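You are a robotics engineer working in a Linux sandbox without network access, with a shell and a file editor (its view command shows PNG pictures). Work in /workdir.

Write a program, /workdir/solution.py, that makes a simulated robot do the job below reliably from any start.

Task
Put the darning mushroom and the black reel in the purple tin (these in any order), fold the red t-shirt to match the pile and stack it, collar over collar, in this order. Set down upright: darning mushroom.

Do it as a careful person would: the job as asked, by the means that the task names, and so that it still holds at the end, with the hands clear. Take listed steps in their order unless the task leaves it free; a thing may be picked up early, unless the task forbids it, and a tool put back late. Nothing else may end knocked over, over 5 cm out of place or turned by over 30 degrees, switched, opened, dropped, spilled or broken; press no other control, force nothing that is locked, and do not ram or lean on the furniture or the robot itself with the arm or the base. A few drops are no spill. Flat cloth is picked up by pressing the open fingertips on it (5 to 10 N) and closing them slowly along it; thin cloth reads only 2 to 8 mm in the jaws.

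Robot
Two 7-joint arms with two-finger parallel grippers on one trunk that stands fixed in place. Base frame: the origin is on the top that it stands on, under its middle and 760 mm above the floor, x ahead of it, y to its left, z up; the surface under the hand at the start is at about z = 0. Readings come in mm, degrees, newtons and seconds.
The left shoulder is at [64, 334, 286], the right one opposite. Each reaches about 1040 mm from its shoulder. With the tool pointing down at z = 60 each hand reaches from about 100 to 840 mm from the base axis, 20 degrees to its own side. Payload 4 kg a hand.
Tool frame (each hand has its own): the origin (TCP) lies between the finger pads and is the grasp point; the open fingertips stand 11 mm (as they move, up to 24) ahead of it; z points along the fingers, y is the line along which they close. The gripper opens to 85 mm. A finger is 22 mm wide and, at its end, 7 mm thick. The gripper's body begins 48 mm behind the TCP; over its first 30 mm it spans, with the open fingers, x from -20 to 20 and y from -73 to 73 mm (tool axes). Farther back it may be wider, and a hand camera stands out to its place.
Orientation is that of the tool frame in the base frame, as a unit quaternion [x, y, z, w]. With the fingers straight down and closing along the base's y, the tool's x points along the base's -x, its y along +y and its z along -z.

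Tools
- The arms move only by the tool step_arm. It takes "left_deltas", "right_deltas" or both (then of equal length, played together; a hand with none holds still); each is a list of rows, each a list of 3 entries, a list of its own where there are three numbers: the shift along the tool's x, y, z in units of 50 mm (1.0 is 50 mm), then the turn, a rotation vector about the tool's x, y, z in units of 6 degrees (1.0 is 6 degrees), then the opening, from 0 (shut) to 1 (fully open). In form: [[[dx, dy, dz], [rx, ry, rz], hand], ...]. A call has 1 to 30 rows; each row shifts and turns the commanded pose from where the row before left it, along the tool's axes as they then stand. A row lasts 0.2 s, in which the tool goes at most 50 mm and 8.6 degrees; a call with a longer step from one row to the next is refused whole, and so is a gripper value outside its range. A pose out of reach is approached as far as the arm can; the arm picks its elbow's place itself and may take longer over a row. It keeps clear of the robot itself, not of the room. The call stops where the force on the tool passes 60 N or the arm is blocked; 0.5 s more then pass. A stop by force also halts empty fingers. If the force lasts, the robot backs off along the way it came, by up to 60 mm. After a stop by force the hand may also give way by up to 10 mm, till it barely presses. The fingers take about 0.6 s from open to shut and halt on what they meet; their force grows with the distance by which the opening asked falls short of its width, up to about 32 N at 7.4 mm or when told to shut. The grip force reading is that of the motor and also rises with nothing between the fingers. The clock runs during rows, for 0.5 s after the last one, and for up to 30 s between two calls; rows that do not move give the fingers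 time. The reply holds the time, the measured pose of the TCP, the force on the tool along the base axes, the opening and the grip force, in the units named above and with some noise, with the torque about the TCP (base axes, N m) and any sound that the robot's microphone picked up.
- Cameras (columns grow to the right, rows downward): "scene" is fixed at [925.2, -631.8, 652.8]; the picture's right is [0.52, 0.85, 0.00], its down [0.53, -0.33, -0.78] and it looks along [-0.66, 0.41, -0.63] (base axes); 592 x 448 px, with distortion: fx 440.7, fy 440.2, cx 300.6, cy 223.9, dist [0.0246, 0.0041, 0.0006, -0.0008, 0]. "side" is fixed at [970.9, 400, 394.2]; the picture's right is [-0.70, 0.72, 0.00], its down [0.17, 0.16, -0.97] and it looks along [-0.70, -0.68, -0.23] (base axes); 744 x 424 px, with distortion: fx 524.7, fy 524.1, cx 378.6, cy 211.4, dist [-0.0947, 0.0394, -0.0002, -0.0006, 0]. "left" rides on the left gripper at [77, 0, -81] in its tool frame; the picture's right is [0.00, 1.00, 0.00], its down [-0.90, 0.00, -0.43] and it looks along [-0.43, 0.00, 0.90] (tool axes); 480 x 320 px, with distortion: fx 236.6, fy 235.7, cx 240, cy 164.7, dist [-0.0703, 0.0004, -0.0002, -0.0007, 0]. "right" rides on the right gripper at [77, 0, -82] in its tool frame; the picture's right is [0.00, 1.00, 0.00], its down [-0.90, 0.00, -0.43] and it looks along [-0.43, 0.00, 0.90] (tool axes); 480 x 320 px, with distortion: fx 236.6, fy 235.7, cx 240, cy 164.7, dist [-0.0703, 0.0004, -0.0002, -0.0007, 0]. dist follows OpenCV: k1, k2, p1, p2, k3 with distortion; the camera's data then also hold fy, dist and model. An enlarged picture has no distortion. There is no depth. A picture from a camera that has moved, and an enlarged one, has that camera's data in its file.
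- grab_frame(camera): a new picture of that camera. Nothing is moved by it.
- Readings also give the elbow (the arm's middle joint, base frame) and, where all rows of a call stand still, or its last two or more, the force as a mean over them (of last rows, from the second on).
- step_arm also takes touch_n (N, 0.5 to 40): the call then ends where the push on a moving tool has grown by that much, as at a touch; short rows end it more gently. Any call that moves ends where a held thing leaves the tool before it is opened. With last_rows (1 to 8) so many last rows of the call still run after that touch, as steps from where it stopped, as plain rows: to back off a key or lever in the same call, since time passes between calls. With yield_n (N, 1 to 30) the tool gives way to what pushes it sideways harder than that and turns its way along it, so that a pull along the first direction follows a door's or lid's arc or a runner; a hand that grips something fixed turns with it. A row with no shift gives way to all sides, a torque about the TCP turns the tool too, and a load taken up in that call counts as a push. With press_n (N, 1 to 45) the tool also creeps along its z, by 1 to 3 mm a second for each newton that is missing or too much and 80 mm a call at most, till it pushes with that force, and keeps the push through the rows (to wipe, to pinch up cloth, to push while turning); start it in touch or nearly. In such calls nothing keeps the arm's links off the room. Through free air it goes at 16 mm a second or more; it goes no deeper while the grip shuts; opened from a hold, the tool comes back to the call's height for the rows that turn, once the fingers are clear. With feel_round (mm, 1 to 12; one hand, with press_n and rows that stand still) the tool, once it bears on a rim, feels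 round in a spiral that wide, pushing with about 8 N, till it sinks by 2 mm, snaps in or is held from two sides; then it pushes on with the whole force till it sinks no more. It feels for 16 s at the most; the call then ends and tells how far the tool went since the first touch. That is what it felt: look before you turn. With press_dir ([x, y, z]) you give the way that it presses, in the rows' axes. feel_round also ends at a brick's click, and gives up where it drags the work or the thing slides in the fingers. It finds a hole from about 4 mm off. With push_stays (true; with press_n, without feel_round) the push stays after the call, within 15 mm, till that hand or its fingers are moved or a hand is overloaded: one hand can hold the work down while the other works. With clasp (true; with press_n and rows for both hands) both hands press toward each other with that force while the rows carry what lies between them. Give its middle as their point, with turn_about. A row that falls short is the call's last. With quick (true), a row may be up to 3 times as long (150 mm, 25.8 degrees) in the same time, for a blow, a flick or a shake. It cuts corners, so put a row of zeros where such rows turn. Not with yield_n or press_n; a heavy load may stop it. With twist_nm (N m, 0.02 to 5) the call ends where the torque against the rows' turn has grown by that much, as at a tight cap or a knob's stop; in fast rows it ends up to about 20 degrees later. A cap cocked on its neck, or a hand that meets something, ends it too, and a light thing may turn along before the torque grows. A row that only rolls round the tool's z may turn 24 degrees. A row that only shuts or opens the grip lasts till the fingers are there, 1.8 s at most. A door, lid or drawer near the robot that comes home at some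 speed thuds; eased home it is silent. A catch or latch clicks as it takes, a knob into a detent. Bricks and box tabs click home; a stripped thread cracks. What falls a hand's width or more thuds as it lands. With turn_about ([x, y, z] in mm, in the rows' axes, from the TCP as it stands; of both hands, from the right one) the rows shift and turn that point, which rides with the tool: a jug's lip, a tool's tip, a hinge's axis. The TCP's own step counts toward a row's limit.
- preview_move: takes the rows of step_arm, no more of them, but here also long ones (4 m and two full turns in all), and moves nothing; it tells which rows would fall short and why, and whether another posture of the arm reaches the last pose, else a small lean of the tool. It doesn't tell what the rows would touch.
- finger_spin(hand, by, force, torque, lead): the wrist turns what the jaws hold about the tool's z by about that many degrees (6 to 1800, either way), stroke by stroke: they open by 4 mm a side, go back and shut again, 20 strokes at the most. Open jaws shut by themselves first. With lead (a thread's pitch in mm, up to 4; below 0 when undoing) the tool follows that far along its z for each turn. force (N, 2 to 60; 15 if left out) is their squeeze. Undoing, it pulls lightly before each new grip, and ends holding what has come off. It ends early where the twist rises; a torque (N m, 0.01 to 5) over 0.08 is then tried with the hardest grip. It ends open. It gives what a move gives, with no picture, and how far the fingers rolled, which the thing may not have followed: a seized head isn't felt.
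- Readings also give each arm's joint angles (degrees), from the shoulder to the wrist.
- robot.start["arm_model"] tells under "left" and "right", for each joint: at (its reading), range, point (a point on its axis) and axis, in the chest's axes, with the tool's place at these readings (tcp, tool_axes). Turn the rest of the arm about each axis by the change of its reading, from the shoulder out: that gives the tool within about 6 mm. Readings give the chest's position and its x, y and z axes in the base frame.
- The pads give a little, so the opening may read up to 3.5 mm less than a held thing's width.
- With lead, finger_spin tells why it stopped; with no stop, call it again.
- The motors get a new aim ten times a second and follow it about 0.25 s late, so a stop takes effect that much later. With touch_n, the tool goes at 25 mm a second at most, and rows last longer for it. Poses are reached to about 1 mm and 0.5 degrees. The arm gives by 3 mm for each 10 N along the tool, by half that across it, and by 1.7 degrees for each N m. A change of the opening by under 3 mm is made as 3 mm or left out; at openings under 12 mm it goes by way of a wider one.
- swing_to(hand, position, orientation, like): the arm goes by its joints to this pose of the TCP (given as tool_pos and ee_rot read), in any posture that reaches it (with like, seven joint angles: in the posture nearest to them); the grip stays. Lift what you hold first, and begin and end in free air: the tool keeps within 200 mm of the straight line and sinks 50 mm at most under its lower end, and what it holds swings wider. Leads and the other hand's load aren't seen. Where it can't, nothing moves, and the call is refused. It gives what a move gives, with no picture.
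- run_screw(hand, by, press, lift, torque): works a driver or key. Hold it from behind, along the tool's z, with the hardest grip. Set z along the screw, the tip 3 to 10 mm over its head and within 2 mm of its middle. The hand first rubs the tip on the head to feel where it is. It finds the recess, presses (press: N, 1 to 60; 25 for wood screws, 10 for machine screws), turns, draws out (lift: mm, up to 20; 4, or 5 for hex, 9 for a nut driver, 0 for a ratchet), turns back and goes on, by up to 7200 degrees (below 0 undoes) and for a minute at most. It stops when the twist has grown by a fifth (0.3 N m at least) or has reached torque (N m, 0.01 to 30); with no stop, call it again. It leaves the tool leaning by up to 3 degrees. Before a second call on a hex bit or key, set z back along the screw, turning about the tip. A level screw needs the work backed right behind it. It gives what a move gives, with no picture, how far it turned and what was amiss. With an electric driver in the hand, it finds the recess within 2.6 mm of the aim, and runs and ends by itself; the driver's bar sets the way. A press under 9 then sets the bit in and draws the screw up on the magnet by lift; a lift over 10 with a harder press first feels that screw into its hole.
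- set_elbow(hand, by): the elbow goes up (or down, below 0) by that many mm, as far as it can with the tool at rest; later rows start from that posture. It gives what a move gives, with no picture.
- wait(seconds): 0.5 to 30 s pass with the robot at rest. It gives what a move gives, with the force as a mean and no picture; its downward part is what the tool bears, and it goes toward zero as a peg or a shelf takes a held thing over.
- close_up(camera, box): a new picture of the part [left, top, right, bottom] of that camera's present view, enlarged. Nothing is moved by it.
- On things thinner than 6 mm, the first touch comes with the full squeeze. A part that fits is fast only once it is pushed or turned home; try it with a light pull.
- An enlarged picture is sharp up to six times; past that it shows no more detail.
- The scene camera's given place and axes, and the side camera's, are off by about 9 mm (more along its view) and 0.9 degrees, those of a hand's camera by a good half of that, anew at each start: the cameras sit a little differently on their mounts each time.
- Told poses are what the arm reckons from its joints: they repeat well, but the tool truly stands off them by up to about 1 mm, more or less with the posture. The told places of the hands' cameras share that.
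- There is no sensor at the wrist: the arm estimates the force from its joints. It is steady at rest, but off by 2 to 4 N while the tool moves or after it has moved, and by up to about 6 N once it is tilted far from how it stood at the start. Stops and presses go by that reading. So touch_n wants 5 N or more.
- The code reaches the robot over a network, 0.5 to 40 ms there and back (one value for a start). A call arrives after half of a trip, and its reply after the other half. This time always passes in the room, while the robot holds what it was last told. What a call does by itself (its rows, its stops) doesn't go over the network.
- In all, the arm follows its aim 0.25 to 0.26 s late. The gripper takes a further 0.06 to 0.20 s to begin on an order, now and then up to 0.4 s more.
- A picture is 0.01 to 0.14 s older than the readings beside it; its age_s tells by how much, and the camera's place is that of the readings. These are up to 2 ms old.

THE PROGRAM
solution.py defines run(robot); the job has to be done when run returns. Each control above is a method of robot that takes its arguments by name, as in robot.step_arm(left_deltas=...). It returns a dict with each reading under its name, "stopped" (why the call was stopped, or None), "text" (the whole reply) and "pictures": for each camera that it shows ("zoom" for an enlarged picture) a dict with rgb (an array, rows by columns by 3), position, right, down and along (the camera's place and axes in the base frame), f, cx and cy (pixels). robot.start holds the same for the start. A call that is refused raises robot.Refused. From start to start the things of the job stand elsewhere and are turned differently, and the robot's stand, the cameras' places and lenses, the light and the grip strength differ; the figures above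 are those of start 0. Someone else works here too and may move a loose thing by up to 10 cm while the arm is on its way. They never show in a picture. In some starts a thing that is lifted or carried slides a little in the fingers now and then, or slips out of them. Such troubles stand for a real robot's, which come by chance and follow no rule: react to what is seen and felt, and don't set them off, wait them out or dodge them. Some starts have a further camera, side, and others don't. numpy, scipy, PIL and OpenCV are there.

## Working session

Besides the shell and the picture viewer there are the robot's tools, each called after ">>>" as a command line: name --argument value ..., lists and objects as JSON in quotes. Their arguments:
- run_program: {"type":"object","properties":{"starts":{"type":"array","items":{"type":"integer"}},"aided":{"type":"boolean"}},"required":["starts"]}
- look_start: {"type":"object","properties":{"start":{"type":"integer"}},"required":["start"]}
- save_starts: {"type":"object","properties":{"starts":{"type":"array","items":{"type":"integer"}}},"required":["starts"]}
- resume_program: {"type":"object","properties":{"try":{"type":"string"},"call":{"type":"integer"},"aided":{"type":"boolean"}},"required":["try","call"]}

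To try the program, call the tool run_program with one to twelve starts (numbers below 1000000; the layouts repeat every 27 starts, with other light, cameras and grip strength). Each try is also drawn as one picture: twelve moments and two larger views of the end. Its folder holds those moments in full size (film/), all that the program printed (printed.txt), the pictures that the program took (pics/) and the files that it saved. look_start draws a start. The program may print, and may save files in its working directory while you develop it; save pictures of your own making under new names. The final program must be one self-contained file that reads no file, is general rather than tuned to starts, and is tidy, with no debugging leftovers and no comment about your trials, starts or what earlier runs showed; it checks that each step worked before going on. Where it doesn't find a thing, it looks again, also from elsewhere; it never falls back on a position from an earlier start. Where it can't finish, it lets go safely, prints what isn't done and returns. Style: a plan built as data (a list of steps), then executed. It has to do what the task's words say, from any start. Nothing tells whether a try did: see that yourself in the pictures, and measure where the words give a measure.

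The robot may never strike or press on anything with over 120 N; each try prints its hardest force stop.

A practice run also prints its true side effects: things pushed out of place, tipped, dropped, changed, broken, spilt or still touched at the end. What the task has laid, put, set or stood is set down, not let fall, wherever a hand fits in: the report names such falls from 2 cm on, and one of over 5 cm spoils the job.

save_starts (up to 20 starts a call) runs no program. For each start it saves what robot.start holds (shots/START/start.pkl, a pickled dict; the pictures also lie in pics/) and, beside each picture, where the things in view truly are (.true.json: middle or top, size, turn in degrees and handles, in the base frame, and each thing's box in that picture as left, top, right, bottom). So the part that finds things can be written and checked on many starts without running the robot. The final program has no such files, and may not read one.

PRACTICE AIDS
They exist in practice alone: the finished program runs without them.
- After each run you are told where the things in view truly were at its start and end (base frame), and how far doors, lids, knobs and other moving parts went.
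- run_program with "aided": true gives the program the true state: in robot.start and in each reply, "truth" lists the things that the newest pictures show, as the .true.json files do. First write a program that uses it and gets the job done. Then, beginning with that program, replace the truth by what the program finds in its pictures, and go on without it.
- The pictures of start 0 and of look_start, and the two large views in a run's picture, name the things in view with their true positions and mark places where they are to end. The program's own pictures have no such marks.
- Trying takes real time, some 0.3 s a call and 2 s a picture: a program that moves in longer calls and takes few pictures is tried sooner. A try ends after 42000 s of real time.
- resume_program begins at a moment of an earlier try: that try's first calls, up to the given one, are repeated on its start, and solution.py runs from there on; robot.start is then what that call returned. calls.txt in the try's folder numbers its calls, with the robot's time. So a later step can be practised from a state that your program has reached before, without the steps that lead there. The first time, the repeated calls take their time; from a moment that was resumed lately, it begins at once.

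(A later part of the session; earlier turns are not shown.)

```bash
cd /workdir; tail -15 src/g_cloth.py; cat src/c_sight.py src/d_shirt.py
```

```text
            self.pinch({hand: move.holds[hand] for hand in hands}, poses, cloth)
        self.thicknesses, self.missed = [self.arms.gap(hand) for hand in move.holds], []
        self.moves_made += 1
        self.arms.carry(self.narrowed(move, self.stretch(move.span)) if move.span else move.path)
        self.check_holds(move.holds)
        self.let_go(move.holds, move.stroke)

    def let_go(self, hands, stroke):
        """Opens the jaws, tips the standing edge over with one finger and presses it down."""
        steps = ((0, 0, 18), (0, 0, 30), (0, 1, 30), (0.1, 4, 30), (0.4, 6, 30), (0.72, 2, 30), (0.95, -5, 30),
                 (1, -9, 30), (1, -9, 30), (1, 20, 30), (1, 66, 30))
        self.arms.move(*({hand: moved(self.arms.pose[hand], share * stroke, up, gap) for hand in hands}
                         for share, up, gap in steps))


# ---------------------------------------------------------------- sight

class View:
    """A picture with its camera; `hidden` marks the pixels that the robot itself covers."""

    def __init__(self, picture, gains=1.0):
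        self.rgb = (picture["rgb"] * gains).astype(np.float32)
        self.position = np.array(picture["position"], float)
        self.axes = np.array([picture[name] for name in ("right", "down", "along")], float)
        self.focal = np.array([picture["f"], picture.get("fy", picture["f"])], float)
        self.centre = np.array([picture["cx"], picture["cy"]], float)
        self.lens = np.array(picture.get("dist") if picture.get("dist") is not None else np.zeros(5), float)
        self.hidden = np.zeros(self.rgb.shape[:2], np.uint8)

    def project(self, points):
        """Pixels of points, far outside the picture for those that the lens does not see."""
        local = (points - self.position) @ self.axes.T
        depth = np.maximum(local[..., 2], 1.0)
        x, y = local[..., 0] / depth, local[..., 1] / depth
        square = np.minimum(x * x + y * y, 2.5)
        k1, k2, p1, p2, k3 = self.lens
        scale = 1 + square * (k1 + square * (k2 + square * k3))
        bent = np.stack([x * scale + 2 * p1 * x * y + p2 * (square + 2 * x * x),
                         y * scale + p1 * (square + 2 * y * y) + 2 * p2 * x * y], -1)
        return (bent * self.focal + self.centre).clip(-4000, 4000)

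    def hide_balls(self, balls, radii):
        height, width = self.hidden.shape
        pixels = np.stack(np.meshgrid(np.arange(1.5, width, 4), np.arange(1.5, height, 4)), -1)
        matrix = np.array([[self.focal[0], 0, self.centre[0]], [0, self.focal[1], self.centre[1]], [0, 0, 1]])
        flat = cv2.undistortPoints(pixels.reshape(-1, 1, 2), matrix, self.lens)[:, 0]
        offsets = balls - self.position
        along = (unit(np.c_[flat, np.ones(len(flat))] @ self.axes) @ offsets.T).clip(0)
        covered = (dot(offsets, offsets) - along ** 2 < radii ** 2).any(1).reshape(pixels.shape[:2])
        self.hidden |= cv2.resize(covered.astype(np.uint8), (width, height), interpolation=cv2.INTER_NEAREST)

    def hide_fingers(self, pose):
        half, tip = pose[GAP] / 2, finger_length(pose[GAP])
        for side in (1, -1):
            corners = np.array([(x * width, side * y, z) for x in (1, -1) for width, y, z in (
                (14, half - 3, tip + 4), (14, half + 12, tip + 4), (15, half - 3, tip - 42),
                (17, half + 24, tip - 36), (22, 0, -52), (22, 76, -45), (22, 76, -75), (22, 0, -75))])
            pixels = self.project(tcp_of(pose) + corners @ axes_of(pose).T)
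            cv2.fillConvexPoly(self.hidden, cv2.convexHull(pixels.astype(np.int32)), 1)

    def from_above(self, sheet, z):
        """The picture laid on the level z, and where that level is in sight."""
        pixels = self.project(np.dstack([sheet.points, np.full(sheet.points.shape[:2], z)])).astype(np.float32)
        seen = cv2.remap(1 - self.hidden, pixels, None, cv2.INTER_NEAREST, borderValue=0) > 0
        return cv2.remap(self.rgb, pixels, None, cv2.INTER_LINEAR, borderMode=cv2.BORDER_REPLICATE), seen


def tints(rgb):
    """Log ratios red to green and green to blue, and the brightness."""
    smooth = cv2.GaussianBlur(rgb.astype(np.float32), (0, 0), 0.8) + 3
    log = np.log(smooth)
    return log[..., 0] - log[..., 1], log[..., 1] - log[..., 2], smooth.max(-1)


def between(value, low, high):
    return (value > low) & (value < high)


def white_gains(rgb):
    """Gains for red, green and blue that make the greyish parts of a picture grey."""
    warm, yellow, bright = tints(rgb)
    greyish = between(warm, -0.16, 0.2) & between(yellow, -0.16, 0.24) & (bright > 45)
    return np.exp([-np.median(warm[greyish]), 0, np.median(yellow[greyish])]) if greyish.any() else 1.0


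def is_red(rgb):
    warm, yellow, bright = tints(rgb)
    return (warm > 0.48) & between(yellow, -0.2, 0.46) & (bright > 24)


def is_purple(rgb):
    warm, yellow, _ = tints(rgb)
    return (warm > 0.15) & (yellow < -0.45)


def is_yellow(rgb):
    warm, yellow, bright = tints(rgb)
    return between(warm, -0.02, 0.25) & between(yellow, 0.5, 1.15) & (bright > 0.55 * np.median(bright))


def is_pale_wood(rgb):
    warm, yellow, bright = tints(rgb)
    return between(warm, 0.12, 0.42) & between(yellow, 0.1, 0.46) & (bright > 25)


def table_tops(rgb):
    """Masks of the two kinds of table top: brown wood and plain grey."""
    warm, yellow, bright = tints(rgb)
    wood = between(warm, 0.26, 0.8) & (yellow > 0.62)
    return wood, between(warm, -0.1, 0.22) & between(yellow, -0.12, 0.36) & (bright > 0.45 * np.median(bright))


def largest(mask):
    labels, count = ndimage.label(mask)
    return labels == 1 + np.bincount(labels.ravel())[1:].argmax() if count else mask


def disc(radius):
    return cv2.getStructuringElement(cv2.MORPH_ELLIPSE, (2 * int(radius) + 1,) * 2)


def opened(mask, radius):
    return cv2.morphologyEx(mask.astype(np.uint8), cv2.MORPH_OPEN, disc(radius)) > 0


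def closed(mask, radius):
    return cv2.morphologyEx(mask.astype(np.uint8), cv2.MORPH_CLOSE, disc(radius)) > 0


def silhouette(views, sheet, z, colour):
    """The largest shape of that colour on the level z; each view fills in what those before it do not see."""
    mask = np.zeros(sheet.points.shape[:2], bool)
    known = mask.copy()
    for view in views:
        rgb, seen = view.from_above(sheet, z)
        mask |= colour(rgb) & seen & ~known
        known |= seen
    return ndimage.binary_fill_holes(largest(opened(mask, 1))), known


def rectangle(sheet, mask):
    """The frame of the smallest rectangle round a mask, with its axis along the longer side, and its size."""
    centre, size, angle = cv2.minAreaRect(sheet.points[mask].astype(np.float32))
    return Frame(np.array(centre), toward(angle + 90 * (size[1] > size[0]))), np.array([max(size), min(size)])


def convex_hull(points):
    return cv2.convexHull(points.astype(np.float32))[:, 0]


def corners_of(frame, length, width):
    return np.array([frame.at(u * length / 2, v * width / 2) for u, v in ((1, 1), (-1, 1), (-1, -1), (1, -1))])


def camera_offset(views, gaps, pose):
    """How far a hand's camera sits from its told place, in tool axes, by two views of the fingers at these gaps."""
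    probes = np.array([
        (11, side * (gap / 2 + across), finger_length(gap) - back, inside)
        for gap in gaps for side in (1, -1) for inside in (1, -1) for place in (1, 2.5, 4, 5.5)
        for depth in (0.6, 1.7, 3.2) for across, back in ((place, inside * depth), (7 - inside * depth, place))])
    change = np.log(views[0].rgb + 12) - np.log(views[1].rgb + 12)
    change = cv2.GaussianBlur(change - np.median(change[:150], (0, 1)), (0, 0), 0.6)
    fingers, axes = cv2.GaussianBlur((norm(change) / 0.42).clip(0, 1), (0, 0), 0.7), axes_of(pose)

    def misfit(offset):
        pixels = views[0].project(tcp_of(pose) + (probes[:, :3] - offset[..., None, :]) @ axes.T)
        return -ndimage.map_coordinates(fingers, np.moveaxis(pixels[..., ::-1], -1, 0), order=1) @ probes[:, 3]

    offsets = np.array(list(itertools.product(np.arange(-22.5, 23, 1.5), repeat=3)))
    guess = offsets[np.concatenate([misfit(part) for part in np.array_split(offsets, 31)]).argmin()]
    fit = optimize.minimize(misfit, guess, method="Nelder-Mead",
                            options={"initial_simplex": guess + np.r_[np.zeros((1, 3)), np.eye(3)], "xatol": 0.05})
    return fit.x if -fit.fun > 0.1 * len(probes) else np.zeros(3)


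class Eyes:
    """Takes pictures, and brings a hand's camera to where it sees well."""

    def __init__(self, robot, arms):
        self.robot, self.arms, self.planner = robot, arms, arms.planner
        self.fixed = [camera for camera in robot.start["pictures"] if camera not in HANDS]
        self.gains = {camera: white_gains(picture["rgb"]) for camera, picture in robot.start["pictures"].items()}
        self.offsets, self.mounts = {hand: np.zeros(3) for hand in HANDS}, {}

    def calibrate(self):
        """Finds where each hand's camera sits by watching its own fingers close."""
        views, gaps = [], []
        for gap in (OPEN, 40):
            self.arms.shift(HANDS, gap=gap, rows=2)
            self.arms.shift(HANDS, gap=gap)
            views.append({hand: self.view(hand) for hand in HANDS})
            gaps.append({hand: self.arms.gap(hand) for hand in HANDS})
        for hand in HANDS:
            view, pose = views[1][hand], self.arms.now(hand)
            offset = camera_offset([both[hand] for both in views], [both[hand] for both in gaps], pose)
            self.offsets[hand] += offset
            self.mounts[hand] = (view.position - pose[:3]) @ axes_of(pose) + offset, view.axes @ axes_of(pose)

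    def view(self, camera):
        return self.prepared(camera, self.robot.grab_frame(camera=camera)["pictures"][camera])

    def close_up(self, camera, view, points):
        """An enlarged picture of the part of a view that holds these points."""
        pixels, size = view.project(points), np.array(view.rgb.shape[1::-1])
        half = np.clip((np.ptp(pixels, axis=0) / size).max(), 1 / 6, 0.98) * size / 2
        middle = np.clip((pixels.min(0) + pixels.max(0)) / 2, half, size - half)
        box = [int(value) for value in np.r_[middle - half, middle + half]]
        return self.prepared(camera, self.robot.close_up(camera=camera, box=box)["pictures"]["zoom"])

    def prepared(self, camera, picture):
        view = View(picture, self.gains[camera])
        if camera in HANDS:
            view.position += axes_of(self.arms.now(camera)) @ self.offsets[camera]
        for hand in HANDS:
            pose, first = self.arms.now(hand), len(HAND_BALLS) * (hand == camera)
            view.hide_balls(self.planner.balls(hand, pose)[first:], RADII[first:])
            if hand == camera:
                view.hide_fingers(moved(pose, gap=self.arms.gap(hand)))
        return view

    def vantages(self, hand, points, heights):
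        """For each yaw, the cost and the pose that sees these points best."""
        (mount, lens), centre, now = self.mounts[hand], points.mean(0), self.arms.pose[hand]
        rays = np.array([np.r_[radius * toward(angle), -height] for height in heights
                         for radius in (0, 60, 130, 210, 300) for angle in np.arange(0, 360, 30 if radius else 360)])
        leans = unit(rays[:, :2]) * np.degrees(np.arctan2(norm(rays[:, :2]), -rays[:, 2]))[:, None]
        for yaw in self.planner.bearing(hand, centre) + np.arange(-105, 106, 15):
            tilts = leans + 13 * toward(yaw)
            axes = tool_axes(yaw, tilts)
            aim = Aim(centre - rays - axes @ mount, yaw, max(now[GAP], 40), tilts, tilts)
            local = (points - centre + rays[:, None]) @ axes @ lens.T
            column, row = local[..., 0] / local[..., 2], local[..., 1] / local[..., 2]
            unseen = (np.abs(column) - 0.9).clip(0) + (-row - 0.62).clip(0) + (row - 0.14).clip(0)
            _, balls, cost = self.planner.options(hand, aim)
            cost += over(200 - norm(balls[..., :2] - self.planner.shoulder[other_hand(hand)][:2]).min(1), 50)
            cost = (cost + 80 * unseen.mean(1) + (norm(leans) / 22) ** 2
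                    - rays[:, 2] / 150 + norm(aim.point - now[:3]) / 900 + abs(yaw - now[YAW]) / 200)
            yield cost.min(), hand, aim.pose(tilts, cost.argmin())

    def overlook(self, points, heights):
        """Moves the better hand over these points; gives the hand and its view."""
        _, hand, pose = min((option for hand in HANDS for option in self.vantages(hand, points, heights)),
                            key=lambda option: option[0])
        camera = pose[:3] + axes_of(pose) @ self.mounts[hand][0]
        sight = np.concatenate([points + share * (camera - points) for share in np.arange(0.2, 1, 0.1)])
        with suppress(Shortfall):
            self.arms.travel({hand: pose}, sight=sight)
        return hand, self.view(hand)

    def search(self, colour, z, area):
        """The rough place of a coloured thing of about that area, from where the cameras are or from elsewhere."""
        sheet = Sheet((400, 0), 700, 5.0)
        places = itertools.product((350, 620), (0, -330, 330))
        for view in itertools.chain(map(self.view, self.fixed[:1] + list(HANDS)), (
                self.overlook(at_level(ring(np.array(place), 200), 0), (560,))[1] for place in places)):
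            mask = silhouette([view], sheet, z, colour)[0]
            if sheet.area(mask) > 0.35 * area:
                return sheet.points[mask].mean(0)
        raise Trouble("a thing of the job is nowhere to be seen")

    def inspect(self, colour, z, area, expected, heights=(360, 440, 520, 600)):
        """The whole shape of a coloured thing from above: the hand that saw it, its view, the raster and the mask."""
        for attempt in range(4):
            centre = (expected.min(0) + expected.max(0)) / 2
            hand, view = self.overlook(at_level(expected + (30 + 15 * attempt) * unit(expected - centre), z), heights)
            sheet = Sheet(centre, 440, 2.0)
            mask, known = silhouette([view], sheet, z, colour)
            if sheet.area(mask) < 0.3 * area:
                expected = ring(self.search(colour, z, area), 150)
            elif attempt == 3 or known[ndimage.binary_dilation(mask, iterations=4)].all():
                return hand, view, sheet, mask
            else:
                outline = sheet.outline(mask)
                expected = outline[::len(outline) // 14]
        raise Trouble("a thing of the job is nowhere to be seen")


def at_level(points, z):
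    return np.c_[points, np.full(len(points), z)]


def ring(centre, radius, count=10):
    return centre + radius * toward(np.arange(count) * 360 / count)


# ---------------------------------------------------------------- the shirt

def mirrored(half):
    half = np.array(half, float)
    return np.r_[half, half[::-1] * [1, -1]]


# Landmarks of one half of the flat shirt: along it from the hem, and across from its middle.
HEM, ARMPIT, CUFF_FOOT, CUFF_TOP = (0, 158), (266, 160), (256, 200), (335, 248)
SHOULDER, NECK, NAPE = (392, 165), (440, 54), (423, 0)
PATTERN = mirrored([HEM, ARMPIT, CUFF_FOOT, CUFF_TOP, SHOULDER, NECK, (426, 28), NAPE])
TUCKED_PATTERN = mirrored([(22, 150), (266, 154), (266, 182), (355, 186), (384, 160), (434, 54), (420, 28)])
PATTERN_SHEET = Sheet((200, 0), 520, 2.0)
SHIRT_AREA = PATTERN_SHEET.area(PATTERN_SHEET.fill(PATTERN))
SHIRT_MIDDLE = np.array([230.0, 0.0])
CORNERS = {(name, side): np.array(place, float) * [1, side]
           for name, place in (("hem", HEM), ("cuff", CUFF_TOP)) for side in (1, -1)}
CORNER_INWARD = {(name, side): unit(way) * [1, side]
                 for name, way in (("hem", (1, -1)), ("cuff", (-0.1, -1))) for side in (1, -1)}


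class Lie:
    """A way for the shirt to lie: flat, or with all that is beyond a fold turned in, and its sleeves out or tucked."""

    def __init__(self, fold=None, side=1):
        sheet, self.folded = PATTERN_SHEET, fold is not None
        beyond = np.full(sheet.points.shape[:2], -np.inf)
        if self.folded:
            start, end = np.array(fold, float)
            beyond = Frame(start, unit(end - start)).local(sheet.points * [1, side])[..., 1]
        most, least = sheet.fill(PATTERN) & (beyond < 10), sheet.fill(TUCKED_PATTERN) & (beyond < -10)
        self.errors = np.maximum(sheet.distance(most), -sheet.distance(least)).clip(0, 30)
        self.middle = sheet.points[most].mean(0)
        self.corners = [corner for corner, place in CORNERS.items() if sheet.read(beyond, place) < 45]

    def misfit(self, frame, points):
        return PATTERN_SHEET.read(self.errors, frame.local(points)).mean(-1) + 0.5 * self.folded


SHOULDER_FOLDS = [((along, 200), (along, -200)) for along in (320, 350, 385)]
SLANTING_FOLDS = [((0, -150), (325, 225)), ((0, -150), (190, 160)), ((0, 165), (430, 95))]
LIES = [Lie()] + [Lie(fold) for fold in SHOULDER_FOLDS] + [Lie(fold, side) for fold in SLANTING_FOLDS for side in (1, -1)]


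@dataclass
class Tip:
    """A place on the cloth's outline; `share` is how much of the ground around it is cloth."""
    point: np.ndarray
    inward: np.ndarray
    share: float


class Cloth:
    """The shirt as seen from above."""

    def __init__(self, sheet, mask, rgb):
        self.sheet, self.mask, self.rgb = sheet, mask, rgb
        self.points = sheet.points[mask]
        self.centre = self.points.mean(0)
        self.outline = sheet.outline(mask)
        self.spread = sheet.area(mask) / SHIRT_AREA
        self.distances = sheet.distance(mask)

    def distance(self, points):
        return self.sheet.read(self.distances, points)

    def tip_at(self, point, radius=35.0):
        around = self.points[norm(self.points - point) < radius]
        return Tip(point, unit(around.mean(0) - point), len(around) * self.sheet.step ** 2 / (np.pi * radius ** 2))

    def tips(self):
        """The corners of the outline, the sharpest first."""
        around = disc(35 / self.sheet.step).astype(np.float32)
        share = self.sheet.read(cv2.filter2D(self.mask.astype(np.float32), -1, around / around.sum()), self.outline)
        tips = []
        for index in np.argsort(share):
            if (share[index] < 0.45 or not tips) and all(norm(self.outline[index] - tip.point) > 45 for tip in tips):
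                tips.append(self.tip_at(self.outline[index]))
        return tips

    def fit(self, lie):
        """The misfit and the frame with which that lie explains the outline best."""
        points = self.outline[::max(1, len(self.outline) // 140)]

        def misfit(middle, angle):
            return lie.misfit(Frame(Frame(middle[..., None, :], toward(angle)).at(*-lie.middle), toward(angle)), points)

        middles = self.centre + list(itertools.product(np.arange(-24.0, 25, 8), repeat=2))
        angles = np.arange(0.0, 360, 5)
        costs = np.array([misfit(middles, angle) for angle in angles])
        guesses = [np.r_[middles[costs[k].argmin()], angles[k]] for k in np.argsort(costs.min(1))[:2]]
        best = min((optimize.minimize(lambda p: misfit(p[:2], p[2]), guess, method="Nelder-Mead", options={
            "initial_simplex": guess + np.r_[np.zeros((1, 3)), np.diag([6.0, 6.0, 2.0])], "xatol": 0.3, "fatol": 1e-2})
            for guess in guesses), key=lambda fit: fit.fun)
        return best.fun, Frame(Frame(best.x[:2], toward(best.x[2])).at(*-lie.middle), toward(best.x[2]))

    def recognise(self):
        """The lie that explains the outline best and its frame, or None for both."""
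        fits = [(*self.fit(lie), lie) for lie in LIES] if self.spread > 0.5 else []
        misfit, frame, lie = min(fits, key=lambda fit: fit[0], default=(np.inf, None, None))
        return (lie, frame) if misfit < 9.5 else (None, None)

    def corners(self, lie, frame):
        """The tips that lie where the shirt has its corners."""
        found, tips = {}, self.tips()
        for corner in lie.corners:
            place, inward = frame.at(*CORNERS[corner]), frame.turned(CORNER_INWARD[corner])
            near = [tip for tip in tips if norm(tip.point - place) < 62 and tip.inward @ inward > 0.5]
            if near:
                found[corner] = min(near, key=lambda tip: norm(tip.point - place) + 200 * tip.share)
        return found

    def ridges(self):
        """The share of the cloth that is lighter or darker than its surroundings."""
        light, inside = np.log(self.rgb.sum(-1) + 9), (self.distances < -4).astype(np.float32)
        fine, coarse = (cv2.GaussianBlur(light * inside, (0, 0), blur)
                        / cv2.GaussianBlur(inside, (0, 0), blur).clip(1e-3) for blur in (2, 15))
        return (np.abs(fine - coarse)[self.distances < -12] > 0.08).mean()

    def roughness(self, frame):
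        """Under 1 for a shirt that lies flat and smooth in this frame."""
        errors = PATTERN_SHEET.read(LIES[0].errors, frame.local(self.outline))
        return max(errors.mean() / 2, np.percentile(errors, 96) / 13, self.ridges() / 0.24)

    def extent(self, frame):
        """The least and the greatest place that the cloth covers along and across a frame."""
        return np.percentile(frame.local(self.outline), [1, 99], axis=0)


def neckline(view, nape, z, colour):
    """How clearly a close view shows the seam of a front neckline behind this frame, which points out of the neck."""
    sheet = Sheet(nape.at(-35), 130, 1.0)
    rgb, seen = view.from_above(sheet, z)
    light = cv2.GaussianBlur(np.log(rgb.sum(-1) + 9), (0, 0), 1.1)
    inside = sheet.distance(ndimage.binary_fill_holes(closed(colour(rgb), 3)) & seen) < -22

    def shifted(image, by):
        return cv2.warpAffine(image, np.c_[np.eye(2), -by[::-1]], image.shape, borderMode=cv2.BORDER_REPLICATE)

    normals, seams = toward(heading(-nape.axis) + np.arange(-50, 51, 25)), []
    for normal in normals:
        smooth = np.mean([shifted(light, along * left_of(normal)) for along in np.arange(-9, 10, 1.5)], 0)
        seam = np.minimum(shifted(smooth, 5 * normal), shifted(smooth, -5 * normal)) - smooth
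        seams.append(ndimage.maximum_filter(seam * inside, 7))
    near = norm(sheet.points - nape.at(-50)) < 42
    arcs = ([shifted(seam, radius * (normal + nape.axis)) for seam, normal in zip(seams, normals)]
            for radius in (38, 46, 55, 66))
    return max(np.sort(arc, 0)[1][near].max() for arc in arcs)
```

```bash
cd /workdir; cat src/e_tin.py src/f_desk.py; cat dev/e6.py; ls runs; ls runs/016_start14 | head -20
```

```text
# ---------------------------------------------------------------- the tin

BOARD_TOP, TIN_FLOOR, TIN_RIM, TIN_SIZE = 9.0, 13.0, 45.0, np.array([150.0, 100.0])
MATCH, SLOT, HOVER = 0.58, 31.0, 47.0
MUSHROOM_PROFILE = ((0, 26), (6, 27), (15, 10), (64, 11))
REEL_RINGS = ((0, 2, 4, 5, 6.5, 9.5, 11.5, 12.5), (-0.7, -0.55, 0.9, 0.6, -0.3, -0.3, 0.8, 0.85))


def find_mushroom(view, near, radius, base):
    """Its place, by the outline that it has in this view when it stands, and the match from 0 to 1."""
    sheet, patch, place = Sheet(near, radius + 70, 1.5), Sheet((0, 0), 120, 1.5), near
    rgb, seen = view.from_above(sheet, base)
    evidence = opened(is_pale_wood(rgb) & seen, 3).astype(np.float32)
    for reach in (radius, 15):
        eye = view.position - np.r_[place, base]
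        rims = [(ring(np.zeros(2), r, 16) * eye[2] - eye[:2] * h) / (eye[2] - h) for h, r in MUSHROOM_PROFILE]
        solid = np.any([patch.fill(convex_hull(np.r_[a, b])) for a, b in zip(rims, rims[1:])], 0)
        around = between(patch.distance(solid), 4, 15)
        score = cv2.filter2D(evidence, -1, (solid / solid.sum() - 2 * around / around.sum()).astype(np.float32))
        score[norm(sheet.points - place) > reach] = -1
        place = sheet.points[score > score.max() - 0.02].mean(0)
    return place, score.max()


def find_reel(view, near, radius, base):
    """Its place, by the light and dark rings on its top, and the match from 0 to 1."""
    sheet, radii = Sheet(near, radius + 15, 0.75), norm(Sheet((0, 0), 12.75, 0.75).points)
    rgb, seen = view.from_above(sheet, base + 40)
    light, (warm, yellow, _) = np.log(rgb.sum(-1) + 9), tints(rgb)
    weights = (radii < 12.5) / np.maximum(radii, 2)
    weights /= weights.sum()
    rings = np.interp(radii, *REEL_RINGS)
    rings -= (weights * rings).sum()

    def mean(image, factor=1.0):
        return cv2.filter2D(image.astype(np.float32), -1, (weights * factor).astype(np.float32))

    score = mean(light, rings) / np.sqrt((mean(light ** 2) - mean(light) ** 2 + 0.01) * (weights * rings ** 2).sum())
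    score[(norm(sheet.points - near) > radius) | (mean(seen) < 0.6) | (mean(np.hypot(warm, yellow)) > 0.35)] = 0
    return sheet.points.reshape(-1, 2)[score.argmax()], score.max()


@dataclass(frozen=True)
class Thing:
    """A round thing that stands upright; its profile lists (height, radius) from the foot up."""
    name: str
    find: object
    profile: tuple
    grip_height: float
    grip_width: float


MUSHROOM = Thing("darning mushroom", find_mushroom, MUSHROOM_PROFILE, 50, 21)
REEL = Thing("black reel", find_reel, ((0, 13), (40, 13)), 33, 25)


class Tin:
    """Puts things into the purple tin."""

    def __init__(self, eyes):
        self.eyes, self.arms, self.planner = eyes, eyes.arms, eyes.planner
        self.frame = Frame(eyes.search(is_purple, TIN_RIM, TIN_SIZE.prod()), np.array([1.0, 0.0]))
        self.places = {}

    def level(self, place):
        return TIN_FLOOR if (np.abs(self.frame.local(place)) < TIN_SIZE / 2 - 8).all() else BOARD_TOP

    def track(self, view):
        """Fits the tin's rim to a view that may show only a part of it; tells whether it shows enough."""
        sheet = Sheet(self.frame.origin, 220, 2.0)
        rgb, seen = view.from_above(sheet, TIN_RIM)
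        purple = is_purple(rgb) & seen
        if sheet.area(purple) < 0.09 * TIN_SIZE.prod():
            return False
        outside = seen & ~ndimage.binary_fill_holes(purple) & ~is_pale_wood(rgb)
        evidence, patch, fits = (purple - 0.5 * outside).astype(np.float32), Sheet((0, 0), 120, 2.0), []
        eye = view.position - np.r_[self.frame.origin, BOARD_TOP]
        for angle in heading(self.frame.axis) + np.arange(-90, 90, 3):
            rim = corners_of(Frame(np.zeros(2), toward(angle)), *TIN_SIZE)
            foot = 0.96 * rim + (eye[:2] - rim) * (TIN_RIM - BOARD_TOP) / eye[2]
            solid = patch.fill(convex_hull(np.r_[rim, foot]))
            score = cv2.filter2D(evidence, -1, solid.astype(np.float32))
            score -= 3 * norm(sheet.points - self.frame.origin).clip(0, 60)
            fits.append((score.max(), Frame(sheet.points[score > score.max() - 3].mean(0), toward(angle))))
        before, stowed = self.frame, list(filter(self.is_stowed, self.places))
        self.frame = max(fits, key=lambda fit: fit[0])[1]
        if norm(self.frame.origin - before.origin) > 15:
            self.places.update({thing: self.frame.at(*before.local(self.places[thing])) for thing in stowed})
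        return True

    def locate(self, thing, view, near, radius):
        """Notes the thing's place if this view shows it standing; tells whether it does."""
        place, match = thing.find(view, near, radius, self.level(near))
        if match > MATCH:
            self.places[thing] = thing.find(view, place, 15, self.level(place))[0]
        return match > MATCH

    def look_closely(self, thing, hand, view, others=()):
        """Enlarges the likeliest part of a view, and then the other parts, till one shows the thing."""
        spots = [thing.find(view, self.frame.origin, 290, BOARD_TOP)[0], *others]
        return any(self.locate(thing, self.eyes.close_up(hand, view, at_level(ring(spot, 100), BOARD_TOP)), spot, 150)
                   for spot in spots)

    def look_for(self, thing):
        """Finds the tin and a thing in or around it, from above and then from other sides."""
        for shift in np.r_[np.zeros((1, 2)), ring(np.zeros(2), 150, 4)]:
            centre = (self.places.get(thing, self.frame.origin) + self.frame.origin) / 2 + shift
            hand, view = self.eyes.overlook(at_level(ring(centre, 180), BOARD_TOP), (420, 480))
            if not self.track(view):
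                self.frame = Frame(self.eyes.search(is_purple, TIN_RIM, TIN_SIZE.prod()), self.frame.axis)
            elif self.look_closely(thing, hand, view, ring(self.frame.origin, 140, 5)):
                self.look_closely(REEL if thing == MUSHROOM else MUSHROOM, hand, view)
                return
        raise Trouble(f"the {thing.name} is not to be seen standing")

    def target(self, thing):
        """The half of the tin that is farther from the other thing, be that inside or still outside."""
        others = [place for other, place in self.places.items() if other != thing] or [self.frame.at(SLOT)]
        return max((self.frame.at(way * SLOT) for way in (1, -1)), key=lambda half: norm(half - others[0]))

    def obstacles(self, thing):
        """The place, radius and top of each part of the rim and of the other thing."""
        rim = corners_of(self.frame, *TIN_SIZE)
        obstacles = [(a + share * (b - a), 4, TIN_RIM) for a, b in zip(rim, np.roll(rim, 1, 0))
                     for share in np.arange(0, 1, 0.1)]
        return obstacles + [(spot, radius, self.level(spot) + height) for other, spot in self.places.items()
                            for height, radius in other.profile[1:] if other != thing]

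    def grasp_options(self, hand, thing, place, base, yaw, leans):
        """Costs of holding the thing there with the hand leaning about its closing line, and the aim."""
        tilts = leans[:, None] * toward(yaw)
        axes = tool_axes(yaw, tilts)
        centre = np.r_[place, base + thing.grip_height]
        aim = Aim(centre + FINGERTIP * axes[..., 2], yaw, thing.grip_width + 28, tilts=tilts)
        half = aim.gap / 2
        fingers = centre + np.array([(x, side * y, z) for x in (-13, 13) for side in (1, -1) for y, z in (
            (half + 7, 22), (half + 12, 0), (half + 24, -20), (66, -45), (73, -70))]) @ axes.transpose(0, 2, 1)
        room = np.min([np.hypot((norm(fingers[..., :2] - spot) - radius).clip(0), (fingers[..., 2] - top).clip(0))
                       for spot, radius, top in self.obstacles(thing)], (0, 2))
        raised = replace(aim, point=aim.point + [0, 0, 70])
        return (np.maximum(self.planner.options(hand, aim)[2], self.planner.options(hand, raised)[2])
                + over(14 - room, 6)), aim

    def plan(self, thing, hands):
        """The hand and its poses for taking the thing and for setting it down, with the same lean."""
        leans, best = np.arange(-48.0, 49, 6), None
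        place, target = self.places[thing], self.target(thing)
        for hand in hands:
            yaws = self.planner.bearing(hand, place) + np.arange(-150, 151, 15)
            picks = [self.grasp_options(hand, thing, place, self.level(place), yaw, leans) for yaw in yaws]
            puts = [self.grasp_options(hand, thing, target, TIN_FLOOR, yaw, leans) for yaw in yaws]
            for (pick_cost, pick), (put_cost, put) in itertools.product(picks, puts):
                cost = (pick_cost + put_cost + abs(put.yaw - pick.yaw) / 120
                        + abs(pick.yaw - self.arms.pose[hand][YAW]) / 300)
                if best is None or cost.min() < best[0]:
                    best = cost.min(), hand, *(aim.pose(aim.tilts, cost.argmin()) for aim in (pick, put))
        if best[0] > 4 * FEASIBLE:
            raise Trouble(f"no hand can get at the {thing.name}")
        return best[1:]

    def approach(self, thing):
        """Hovers just over the thing until a last look finds it under the fingers."""
        for _ in range(3):
            planned = self.places[thing]
            hand, pick, put = self.plan(thing, HANDS)
            self.arms.travel({hand: moved(pick, up=HOVER)}, later=[{hand: pick}, {hand: put}])
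            if not self.locate(thing, self.eyes.view(hand), planned, 70):
                break
            if norm(self.places[thing] - planned) < 18:
                return hand, moved(pick, self.places[thing] - planned), put
        raise Trouble(f"the {thing.name} is not where it was seen")

    def check_hold(self, hand, thing):
        if abs(self.arms.gap(hand) - thing.grip_width) > 8:
            raise Trouble(f"the {thing.name} is not in the fingers")

    def is_stowed(self, thing):
        return thing in self.places and self.level(self.places[thing]) == TIN_FLOOR

    def pick_up(self, thing, hand, pick):
        arms = self.arms
        arms.move({hand: moved(pick, up=HOVER)}, {hand: moved(pick, up=12)}, {hand: pick}, step=25)
        if abs(arms.gap(hand) - pick[GAP]) > 3 or norm(arms.force(hand)) > 15:
            arms.shift([hand], up=HOVER + 20)
            raise Trouble(f"a finger has met the {thing.name}")
        arms.shift([hand], gap=thing.grip_width + 6)
        arms.shift([hand], gap=0)
        self.check_hold(hand, thing)

    def retrack(self, hand, higher):
        """Finds the tin again from the carrying hand, if need be from a higher pose."""
        if not self.track(self.eyes.view(hand)):
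            self.arms.carry([{hand: higher}])
            if not self.track(self.eyes.view(hand)):
                raise Trouble("the tin is out of sight")

    def set_down(self, thing, hand, put):
        """Carries the held thing low over what is in its way and stands it in the tin, wherever that now is."""
        arms, target = self.arms, self.target(thing)
        way = np.linspace(self.places[thing], target, 30)
        tops = [top for spot, radius, top in self.obstacles(thing) if norm(way - spot).min() < radius + 36]
        clear = max(tops + [TIN_RIM]) + 13 - TIN_FLOOR
        arms.move({hand: moved(arms.pose[hand], up=clear + 4)}, {hand: moved(put, up=clear)}, step=22)
        touches = []
        for inward in (0.0, 0.25, 0.5):
            self.check_hold(hand, thing)
            self.retrack(hand, moved(put, up=clear + 130))
            place = moved(put, self.target(thing) + inward * (self.frame.origin - self.target(thing)) - target)
            arms.move({hand: moved(place, up=clear)}, step=15)
            arms.move({hand: moved(place, up=-14)}, step=3, touch_n=5)
            touches.append(arms.pose[hand][2] - put[2])
            if touches[-1] < 7 or len(touches) == 3 or len(touches) == 2 and np.ptp(touches) < 2.5:
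                break
            arms.move({hand: moved(place, up=clear)}, step=22)
        arms.shift([hand], gap=thing.grip_width + 14, rows=3)
        arms.shift([hand], up=90, step=25)

    def stow(self, thing):
        self.look_for(thing)
        if not self.is_stowed(thing):
            hand, pick, put = self.approach(thing)
            self.pick_up(thing, hand, pick)
            self.set_down(thing, hand, moved(put, gap=0))
            if not self.locate(thing, self.eyes.view(hand), self.target(thing), 40):
                self.look_for(thing)
        if not self.is_stowed(thing):
            raise Trouble(f"the {thing.name} is not seen standing in the tin")


# ---------------------------------------------------------------- the desk

PILE_TOP, PILE_EDGE, PILE_RIM, PILE_AREA = 51.0, 42.0, 8.0, 40000.0
WORK_DEPTH, TALL_HEIGHT = 595.0, 220.0


class Desk:
    """The pile, with its axis from collar to bottom edge, and the free part of the table beside it."""

    def __init__(self, eyes, tin):
        self.eyes, self.tin = eyes, tin
        self.pile = self.pile_size = None
        self.shirt_place = eyes.search(is_red, 20, 0.2 * SHIRT_AREA)
        views = [self.find_pile(ring(eyes.search(is_yellow, PILE_TOP, PILE_AREA), 160))]
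        across = self.pile.local(self.shirt_place)[1]
        for along in (-40, -290):
            strip = corners_of(Frame(self.pile.at(along, across), self.pile.axis), 330, 660)
            views.append(eyes.overlook(at_level(strip, 0), (520, 600))[1])
        self.sheet = Sheet(self.pile.at(-150, across), 800, 4.0)
        free = self.free_ground(views)
        self.clearances = self.sheet.distance(~free & (self.overhang(self.sheet.points) < -10))
        self.places = self.sheet.points[::6, ::6][free[::6, ::6]]

    def find_pile(self, expected):
        hand, view, sheet, mask = self.eyes.inspect(is_yellow, PILE_EDGE, PILE_AREA, expected)
        frame, size = rectangle(sheet, opened(mask, 3))
        if not 0.75 < size.prod() / PILE_AREA < 1.3:
            raise Trouble("the pile is not seen clearly")
        close = self.eyes.close_up(hand, view, at_level(corners_of(frame, *size + 30), PILE_TOP))
        ends = [neckline(close, Frame(frame.at(way * (size[0] / 2 - 14)), way * frame.axis), PILE_TOP, is_yellow)
                for way in (1, -1)]
        self.pile, self.pile_size = Frame(frame.origin, frame.axis * np.sign(ends[1] - ends[0])), size + PILE_RIM
        return view

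    def overhang(self, points):
        """How far points lie beyond the table, which is trusted only as far out as the pile's board reaches."""
        return dot(points - self.pile.origin, self.pile.axis) - (self.pile_size[0] / 2 + 26)

    def free_ground(self, views):
        sheet = self.sheet
        wood, plain, shirt = (np.zeros(sheet.points.shape[:2], bool) for _ in range(3))
        for view in views:
            rgb, seen = view.from_above(sheet, 0)
            for mask, match in zip((wood, plain, shirt), (*table_tops(rgb), is_red(rgb))):
                mask |= match & seen
        shirt = sheet.distance(largest(opened(shirt, 2))) < 25
        blocked = sheet.fill(corners_of(self.pile, *self.pile_size + 30)) | (self.overhang(sheet.points) > 0)
        blocked |= sheet.distance(sheet.fill(corners_of(self.tin.frame, *TIN_SIZE))) < 28
        for centre, radius, _ in self.eyes.planner.columns:
            blocked |= norm(sheet.points - centre) < radius + 5
        plain = largest(opened(closed(plain, 1) & ~blocked, 3) | shirt)
        free = closed(opened(wood, 1) | plain, 3) & ~blocked
        labels = ndimage.label(~free)[0]
        specks = (np.bincount(labels.ravel()) * sheet.step ** 2 < 700)[labels]
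        return largest(opened(free | specks, 12))

    def heights(self, points):
        """How high the things at these places may be; at the back of the desk they may be tall."""
        clearance, at_back = self.sheet.read(self.clearances, points), self.overhang(points) < -WORK_DEPTH
        return np.where(at_back & (clearance < 75), TALL_HEIGHT, CLUTTER_HEIGHT * (clearance < 25))

    def level(self, point):
        return PILE_TOP * (np.abs(self.pile.local(point)) < self.pile_size / 2 + 5).all()

    def crowding(self, points, overhang=0.0):
        """A cost for cloth at these places."""
        return over(24 - self.sheet.read(self.clearances, points), 14) + over(self.overhang(points) - overhang, 12)



PILE_RIM = -10.0
_g = Arms.gap
Arms.gap = lambda s, h: 7.0 if 0.5 < _g(s, h) < 5 else _g(s, h)
def experiment(robot):
    job = Job(robot)
    job.eyes.calibrate(); job.find_tin(); job.survey_desk()
    job.shirt.desk.pile_size = np.array([223., 186.]); sh = job.shirt; P = sh.spreader.placer
    r = min((r for r in P.relays if r.finishes), key=lambda r: P.rankings[r][0][0]); fr = r.result(P.rankings[r][0][1])
    m = robot.r; c = [v for v in vars(m).values() if hasattr(v, "uv")][0]
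    def put(uv): c.X = np.c_[fr.at(uv[:, :1], uv[:, 1:]), np.zeros(len(uv))]
    uv = c.uv.copy(); uv[:, 1] = np.where(np.abs(uv[:, 1]) > 94, np.sign(uv[:, 1]) * 188 - uv[:, 1], uv[:, 1]); put(uv)
    sh.frame = fr; sh.expected = corners_of(Frame(fr.at(220), fr.axis), 440, 190)
    for f in (lambda: sh.fold_side(1), lambda: sh.fold_side(-1), sh.fold_hem, 0, sh.stack):
        if f == 0:
            uv[:, 0] = np.where(uv[:, 0] < 211, 422 - uv[:, 0], uv[:, 0]); put(uv); sh.frame = fr; continue
        try: f()
        except Trouble as e: print(e); job.let_go()
_run = experiment
003_start1
004_start1
005_start1
005_start16
005_start2
005_start6
006_start1
006_start10
006_start16
006_start2
006_start21
006_start22
006_start23
006_start5
006_start6
006_start7
007_start1
007_start10
007_start16
007_start2
007_start21
007_start22
007_start23
007_start5
007_start6
007_start7
008_start23
009_start16
010_start0
010_start1
010_start11
010_start13
010_start16
010_start19
010_start25
010_start3
010_start4
010_start5
010_start8
010_start9
011_start0
011_start1
011_start11
011_start12
011_start2
011_start3
011_start4
011_start5
011_start6
011_start7
011_start8
011_start9
012_start0
012_start1
012_start2
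012_start3
012_start4
012_start5
013_start11
013_start12
013_start6
013_start7
013_start8
013_start9
014_start0
014_start1
014_start10
014_start11
014_start16
014_start2
014_start21
014_start3
014_start4
014_start5
014_start6
014_start7
015_start0
015_start1
015_start11
015_start12
015_start16
015_start2
015_start3
015_start4
015_start5
015_start6
015_start7
015_start8
016_start1
016_start10
016_start11
016_start13
016_start14
016_start17
016_start18
016_start19
016_start21
016_start22
016_start23
016_start9
017_start0
018_start14
calls.txt
desk.note
film
film.png
log.txt
p000_cal_left.pkl
p001_cal_right.pkl
p002_cal_left.pkl
p003_cal_right.pkl
p004_start_scene.pkl
p005_things_left.pkl
p006_things_zleft.pkl
p007_things_zleft.pkl
p008_approach_left.pkl
p009_stow_left.pkl
p010_stow_left.pkl
p011_things_left.pkl
p012_things_zleft.pkl
p013_things_zleft.pkl
p014_approach_left.pkl
```

```bash
cd /workdir; cat dev/tips.py dev/pics.py; for s in 13 14 19; do echo "== $s"; grep -E "^(STEP|LOOK|FOLDED|   ->|CHOSE|##|PINCH)" runs/016_start$s/log.txt | cut -c1-200 | awk '/STEP fold_hem/{f=1} f' | head -22; done
```

```text
# tips.py RUN start:n,n ... : the part of hand pictures round the fingertips, enlarged
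import sys; sys.path.insert(0,'/workdir/dev')
from S import *
ims=[]; W=int(os.environ.get('W',250)); R=int(os.environ.get('R',75))
for a in sys.argv[2:]:
    s,ns=a.split(':')
    for n in ns.split(','):
        f=glob.glob(f'/workdir/runs/{sys.argv[1]}_start{s}/p{int(n):03d}_*.pkl')[0]; v=view(f); im=v.rgb
        if v.cam in S.HANDS:
            c=v.project(v.p['pose'][v.cam][:3])
            im=cv2.getRectSubPix(im,(2*R,2*R),(float(c[0]),float(c[1])-R*.2)) if not v.zoom else im[:,80:400]
        else:
            c=v.project(np.mean([v.p['pose'][h][:3] for h in S.HANDS if v.p['pose'][h][2]<150] or [[400,0,0]],0)); im=cv2.getRectSubPix(im,(200,200),(float(c[0]),float(c[1])))
        im=im*min(3,130/np.percentile(im,85))
        ims.append(label(cv2.resize(im,(W,W),interpolation=cv2.INTER_CUBIC).clip(0,255).astype('u1'),s+' '+os.path.basename(f)[:-4]+(f" g{v.p['pose'][v.cam][6]:.1f}" if v.cam in S.HANDS else '')))
show(ims,int(os.environ.get('C',6)),.8)
# pics.py RUN start:n,n,... [start:n..] : raw pictures side by side (480x320 each)
import sys; sys.path.insert(0,'/workdir/dev')
from S import *
ims=[]; W=int(os.environ.get('W',400)); H=W*2//3
for a in sys.argv[2:]:
    s,ns=a.split(':')
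    for n in ns.split(','):
        f=glob.glob(f'/workdir/runs/{sys.argv[1]}_start{s}/p{int(n):03d}_*.pkl')[0]; p=pickle.load(open(f,'rb')); im=p['rgb'].astype('f4')
        if 'scene' in f and os.environ.get('CROP'):
            l,t,w=map(int,os.environ['CROP'].split(',')); im=im[t:t+w*2//3,l:l+w]
        im=im*min(3,120/np.percentile(im,75))
        ims.append(label(cv2.resize(im,(W,H),interpolation=cv2.INTER_AREA if im.shape[1]>W else cv2.INTER_CUBIC).clip(0,255).astype('u1'),s+' '+os.path.basename(f)[:-4]))
show(ims,int(os.environ.get('C',4)),.8)
== 13
STEP fold_hem
LOOK p094_look_right.pkl t=340.4 wall=4561 spread 0.52 truth [[454, -549, 10], [401, -473, 23], [653, -321, 8], [674, -312, 31], [746, -238, 2]] 0.54 42.0
FOLDED 430 [[-1, -99], [439, 95]] pile [[-394, -468], [48, -232]] area 788 ridges 0.6
   -> [416, -506] 39 [[2, -98], [438, 97]] fill 0.93
CHOSE cost 2.1 span 0 left [389, -434] in 39 -> [677, -200, 30] right [485, -545] in 39 -> [769, -313, 25] stroke 39 cpu 0.2
PINCH {'left': (3, 2.2), 'right': (3, 2.2)}
LOOK p104_look_right.pkl t=368.5 wall=5093 spread 0.27 truth [[786, -272, 6], [711, -204, 7], [652, -322, 7], [674, -309, 28], [744, -239, 2]] 0.28 39.0
FOLDED 223 [[219, -102], [439, 101]] pile [[-177, -468], [42, -262]] area 402 ridges 0.62
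   -> [428, -521] 42 [[219, -99], [435, 99]] fill 0.95
STEP stack
LOOK p108_look_right.pkl t=376.2 wall=5122 spread 0.27 truth [[786, -272, 6], [711, -204, 7], [652, -322, 7], [674, -309, 28], [744, -239, 2]] 0.28 39.0
FOLDED 227 [[220, -97], [437, 100]] pile [[-189, -468], [38, -259]] area 402 ridges 0.57
   -> [426, -518] 42 [[220, -98], [436, 98]] fill 0.95
CHOSE cost 8.6 span 0 left [668, -202] in -138 -> [348, -1, 72] right [770, -307] in -123 -> [458, -98, 75] stroke -132 cpu 0.6
PINCH {'left': (8, 5.0)}
PINCH {'right': (8, 5.0)}
LOOK p118_look_left.pkl t=425.9 wall=6751 spread 0.26 truth [[398, -120, 70], [352, -36, 76], [475, 41, 69], [477, 21, 56], [384, -51, 61]] 0.27 96.0
FOLDED 227 [[229, -103], [451, 98]] pile [[-124, -98], [97, 103]] area 397 ridges 0.62
   -> [675, 233] -135 [[225, -99], [448, 99]] fill 0.9
CHOSE cost 1.0 span 0 left [339, 0] in 45 -> [345, -4, 72] right [432, -104] in 45 -> [449, -96, 75] stroke -132 cpu 0.1
PINCH {'left': (8, 5.0), 'right': (8, 5.0)}
## stack the shirt on the pile: the cloth does not come into the fingers
== 14
STEP fold_hem
LOOK p091_look_right.pkl t=355.9 wall=5028 spread 0.53 truth [[440, -543, 16], [384, -480, 18], [628, -312, 32], [719, -384, 26], [735, -272, 2]] 0.54 41.0
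FOLDED 430 [[4, -101], [437, 103]] pile [[-411, -478], [23, -228]] area 794 ridges 0.44
   -> [399, -531] 35 [[1, -100], [439, 100]] fill 0.91
CHOSE cost 3.7 span 0 left [376, -459] in 15 -> [683, -245, 29] right [474, -568] in 35 -> [766, -365, 25] stroke 35 cpu 0.1
PINCH {'left': (3, 2.2), 'right': (3, 2.2)}
LOOK p101_look_right.pkl t=386.4 wall=5729 spread 0.27 truth [[757, -327, 6], [702, -245, 9], [639, -302, 21], [720, -383, 16], [735, -272, 2]] 0.28 46.0
FOLDED 224 [[212, -104], [436, 107]] pile [[-210, -493], [22, -263]] area 414 ridges 0.5
   -> [406, -541] 38 [[213, -106], [433, 104]] fill 0.89
STEP stack
LOOK p105_look_right.pkl t=396.3 wall=5767 spread 0.27 truth [[757, -327, 6], [702, -245, 9], [639, -302, 21], [720, -383, 16], [735, -272, 2]] 0.28 46.0
FOLDED 227 [[214, -106], [436, 102]] pile [[-215, -494], [22, -265]] area 414 ridges 0.4
   -> [405, -539] 37 [[214, -105], [436, 103]] fill 0.89
CHOSE cost 5.9 span 0 left [681, -242] in -143 -> [351, -16, 72] right [753, -365] in -128 -> [456, -111, 75] stroke -132 cpu 0.5
PINCH {'left': (8, 5.0), 'right': (8, 5.0)}
## stack the shirt on the pile: the cloth does not come into the fingers
STEP stack
LOOK p113_look_right.pkl t=439.2 wall=6965 spread 0.26 truth [[754, -340, 10], [691, -259, 7], [636, -311, 21], [718, -391, 18], [732, -287, 2]] 0.28 46.0
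FOLDED 227 [[208, -110], [422, 97]] pile [[-226, -497], [1, -270]] area 397 ridges 0.44
   -> [409, -545] 38 [[208, -104], [422, 103]] fill 0.9
CHOSE cost 13.6 span 0 left [666, -261] in -142 -> [356, -12, 72] right [747, -377] in -127 -> [461, -105, 75] stroke -132 cpu 0.4
PINCH {'left': (8, 5.0), 'right': (8, 5.0)}
== 19
STEP fold_hem
LOOK p081_look_right.pkl t=330.6 wall=4537 spread 0.53 truth [[469, -582, 10], [393, -470, 19], [620, -318, 13], [688, -366, 33], [743, -273, 2]] 0.55 37.0
FOLDED 430 [[0, -115], [431, 88]] pile [[-422, -484], [18, -250]] area 795 ridges 0.53
   -> [417, -549] 40 [[1, -100], [431, 101]] fill 0.92
CHOSE cost 6.5 span 0 left [390, -477] in 40 -> [671, -245, 27] right [482, -590] in 20 -> [764, -358, 24] stroke 40 cpu 0.2
PINCH {'left': (3, 2.2), 'right': (3, 2.2)}
LOOK p092_look_right.pkl t=369.0 wall=5105 spread 0.28 truth [[766, -325, 10], [679, -231, 11], [622, -314, 9], [694, -362, 29], [743, -274, 2]] 0.29 45.0
FOLDED 225 [[211, -97], [433, 111]] pile [[-215, -483], [22, -270]] area 425 ridges 0.51
   -> [410, -541] 39 [[211, -104], [434, 105]] fill 0.91
STEP stack
LOOK p096_look_right.pkl t=376.4 wall=5132 spread 0.28 truth [[766, -325, 10], [679, -231, 11], [622, -314, 9], [694, -362, 29], [743, -274, 2]] 0.29 45.0
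FOLDED 227 [[211, -104], [433, 105]] pile [[-227, -483], [12, -266]] area 427 ridges 0.5
   -> [410, -540] 39 [[211, -104], [433, 104]] fill 0.92
CHOSE cost 6.9 span 0 left [665, -243] in -141 -> [347, -10, 72] right [758, -353] in -126 -> [456, -105, 75] stroke -131 cpu 0.6
PINCH {'left': (8, 5.0), 'right': (8, 5.0)}
## stack the shirt on the pile: the cloth does not come into the fingers
STEP stack
LOOK p104_look_right.pkl t=418.6 wall=6289 spread 0.27 truth [[756, -340, 6], [677, -244, 11], [618, -319, 10], [688, -368, 29], [731, -281, 2]] 0.29 40.0
FOLDED 226 [[202, -104], [419, 105]] pile [[-234, -485], [1, -265]] area 414 ridges 0.46
## stack the shirt on the pile: the folded shirt is not of the pile's size
LOOK p107_look_right.pkl t=421.2 wall=6301 spread 0.29 truth [[756, -340, 6], [677, -244, 11], [618, -319, 10], [688, -368, 29], [731, -281, 2]] 0.29 40.0
CHOSE None cpu 0.0
```

```bash
cd /workdir; for s in 13 14 19; do ls runs/016_start$s | grep -E "^p(09|10|11)" | tr '\n' ' '; echo; done; W=480 C=3 python3 dev/pics.py 016 13:108,109,110 14:105,106,107 19:96,97,98
```

```text
p090_look_right.pkl p091_look_right.note p091_look_right.pkl p092_look_right.pkl p093_look_right.pkl p094_look_right.note p094_look_right.pkl p095_pinch_left.note p095_pinch_left.pkl p096_pinch_right.note p096_pinch_right.pkl p097_pinch_left.pkl p098_pinch_right.pkl p099_letgo_scene.pkl p100_letgo_left.pkl p101_letgo_right.pkl p102_letgo_left.pkl p103_letgo_right.pkl p104_look_right.note p104_look_right.pkl p105_pile_left.pkl p106_pile_zleft.pkl p107_look_right.pkl p108_look_right.note p108_look_right.pkl p109_pinch_left.note p109_pinch_left.pkl p110_pinch_left.pkl p111_pinch_right.note p111_pinch_right.pkl p112_pinch_right.pkl p113_letgo_scene.pkl p114_letgo_left.pkl p115_letgo_right.pkl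 p116_letgo_left.pkl p117_letgo_right.pkl p118_look_left.note p118_look_left.pkl p119_pinch_left.note p119_pinch_left.pkl 
p090_look_right.note p090_look_right.pkl p091_look_right.note p091_look_right.pkl p092_pinch_left.note p092_pinch_left.pkl p093_pinch_right.note p093_pinch_right.pkl p094_pinch_left.pkl p095_pinch_right.pkl p096_letgo_scene.pkl p097_letgo_left.pkl p098_letgo_right.pkl p099_letgo_left.pkl p100_letgo_right.pkl p101_look_right.note p101_look_right.pkl p102_pile_left.pkl p103_pile_zleft.pkl p104_look_right.pkl p105_look_right.note p105_look_right.pkl p106_pinch_left.note p106_pinch_left.pkl p107_pinch_right.note p107_pinch_right.pkl p108_recover_scene.pkl p109_recover_side.pkl p110_pile_left.pkl p111_pile_zleft.pkl p112_look_right.pkl p113_look_right.note p113_look_right.pkl p114_pinch_left.note p114_pinch_left.pkl p115_pinch_right.note p115_pinch_right.pkl p116_pinch_left.pkl p117_pinch_right.pkl p118_letgo_scene.pkl p119_letgo_left.pkl 
p090_letgo_right.pkl p091_look_right.pkl p092_look_right.note p092_look_right.pkl p093_pile_left.pkl p094_pile_zleft.pkl p095_look_right.pkl p096_look_right.note p096_look_right.pkl p097_pinch_left.note p097_pinch_left.pkl p098_pinch_right.note p098_pinch_right.pkl p099_recover_scene.pkl p100_recover_side.pkl p101_pile_left.pkl p102_pile_zleft.pkl p103_look_right.pkl p104_look_right.note p104_look_right.pkl p105_recover_scene.pkl p106_recover_side.pkl p107_look_right.note p107_look_right.pkl p108_pinch_right.note p108_pinch_right.pkl p109_pinch_right.pkl p110_letgo_scene.pkl p111_letgo_right.pkl p112_letgo_right.pkl p113_look_right.pkl p114_look_right.note p114_look_right.pkl p115_pinch_left.note p115_pinch_left.pkl p116_pinch_right.note p116_pinch_right.pkl p117_pinch_left.pkl p118_pinch_right.pkl p119_letgo_scene.pkl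 
```

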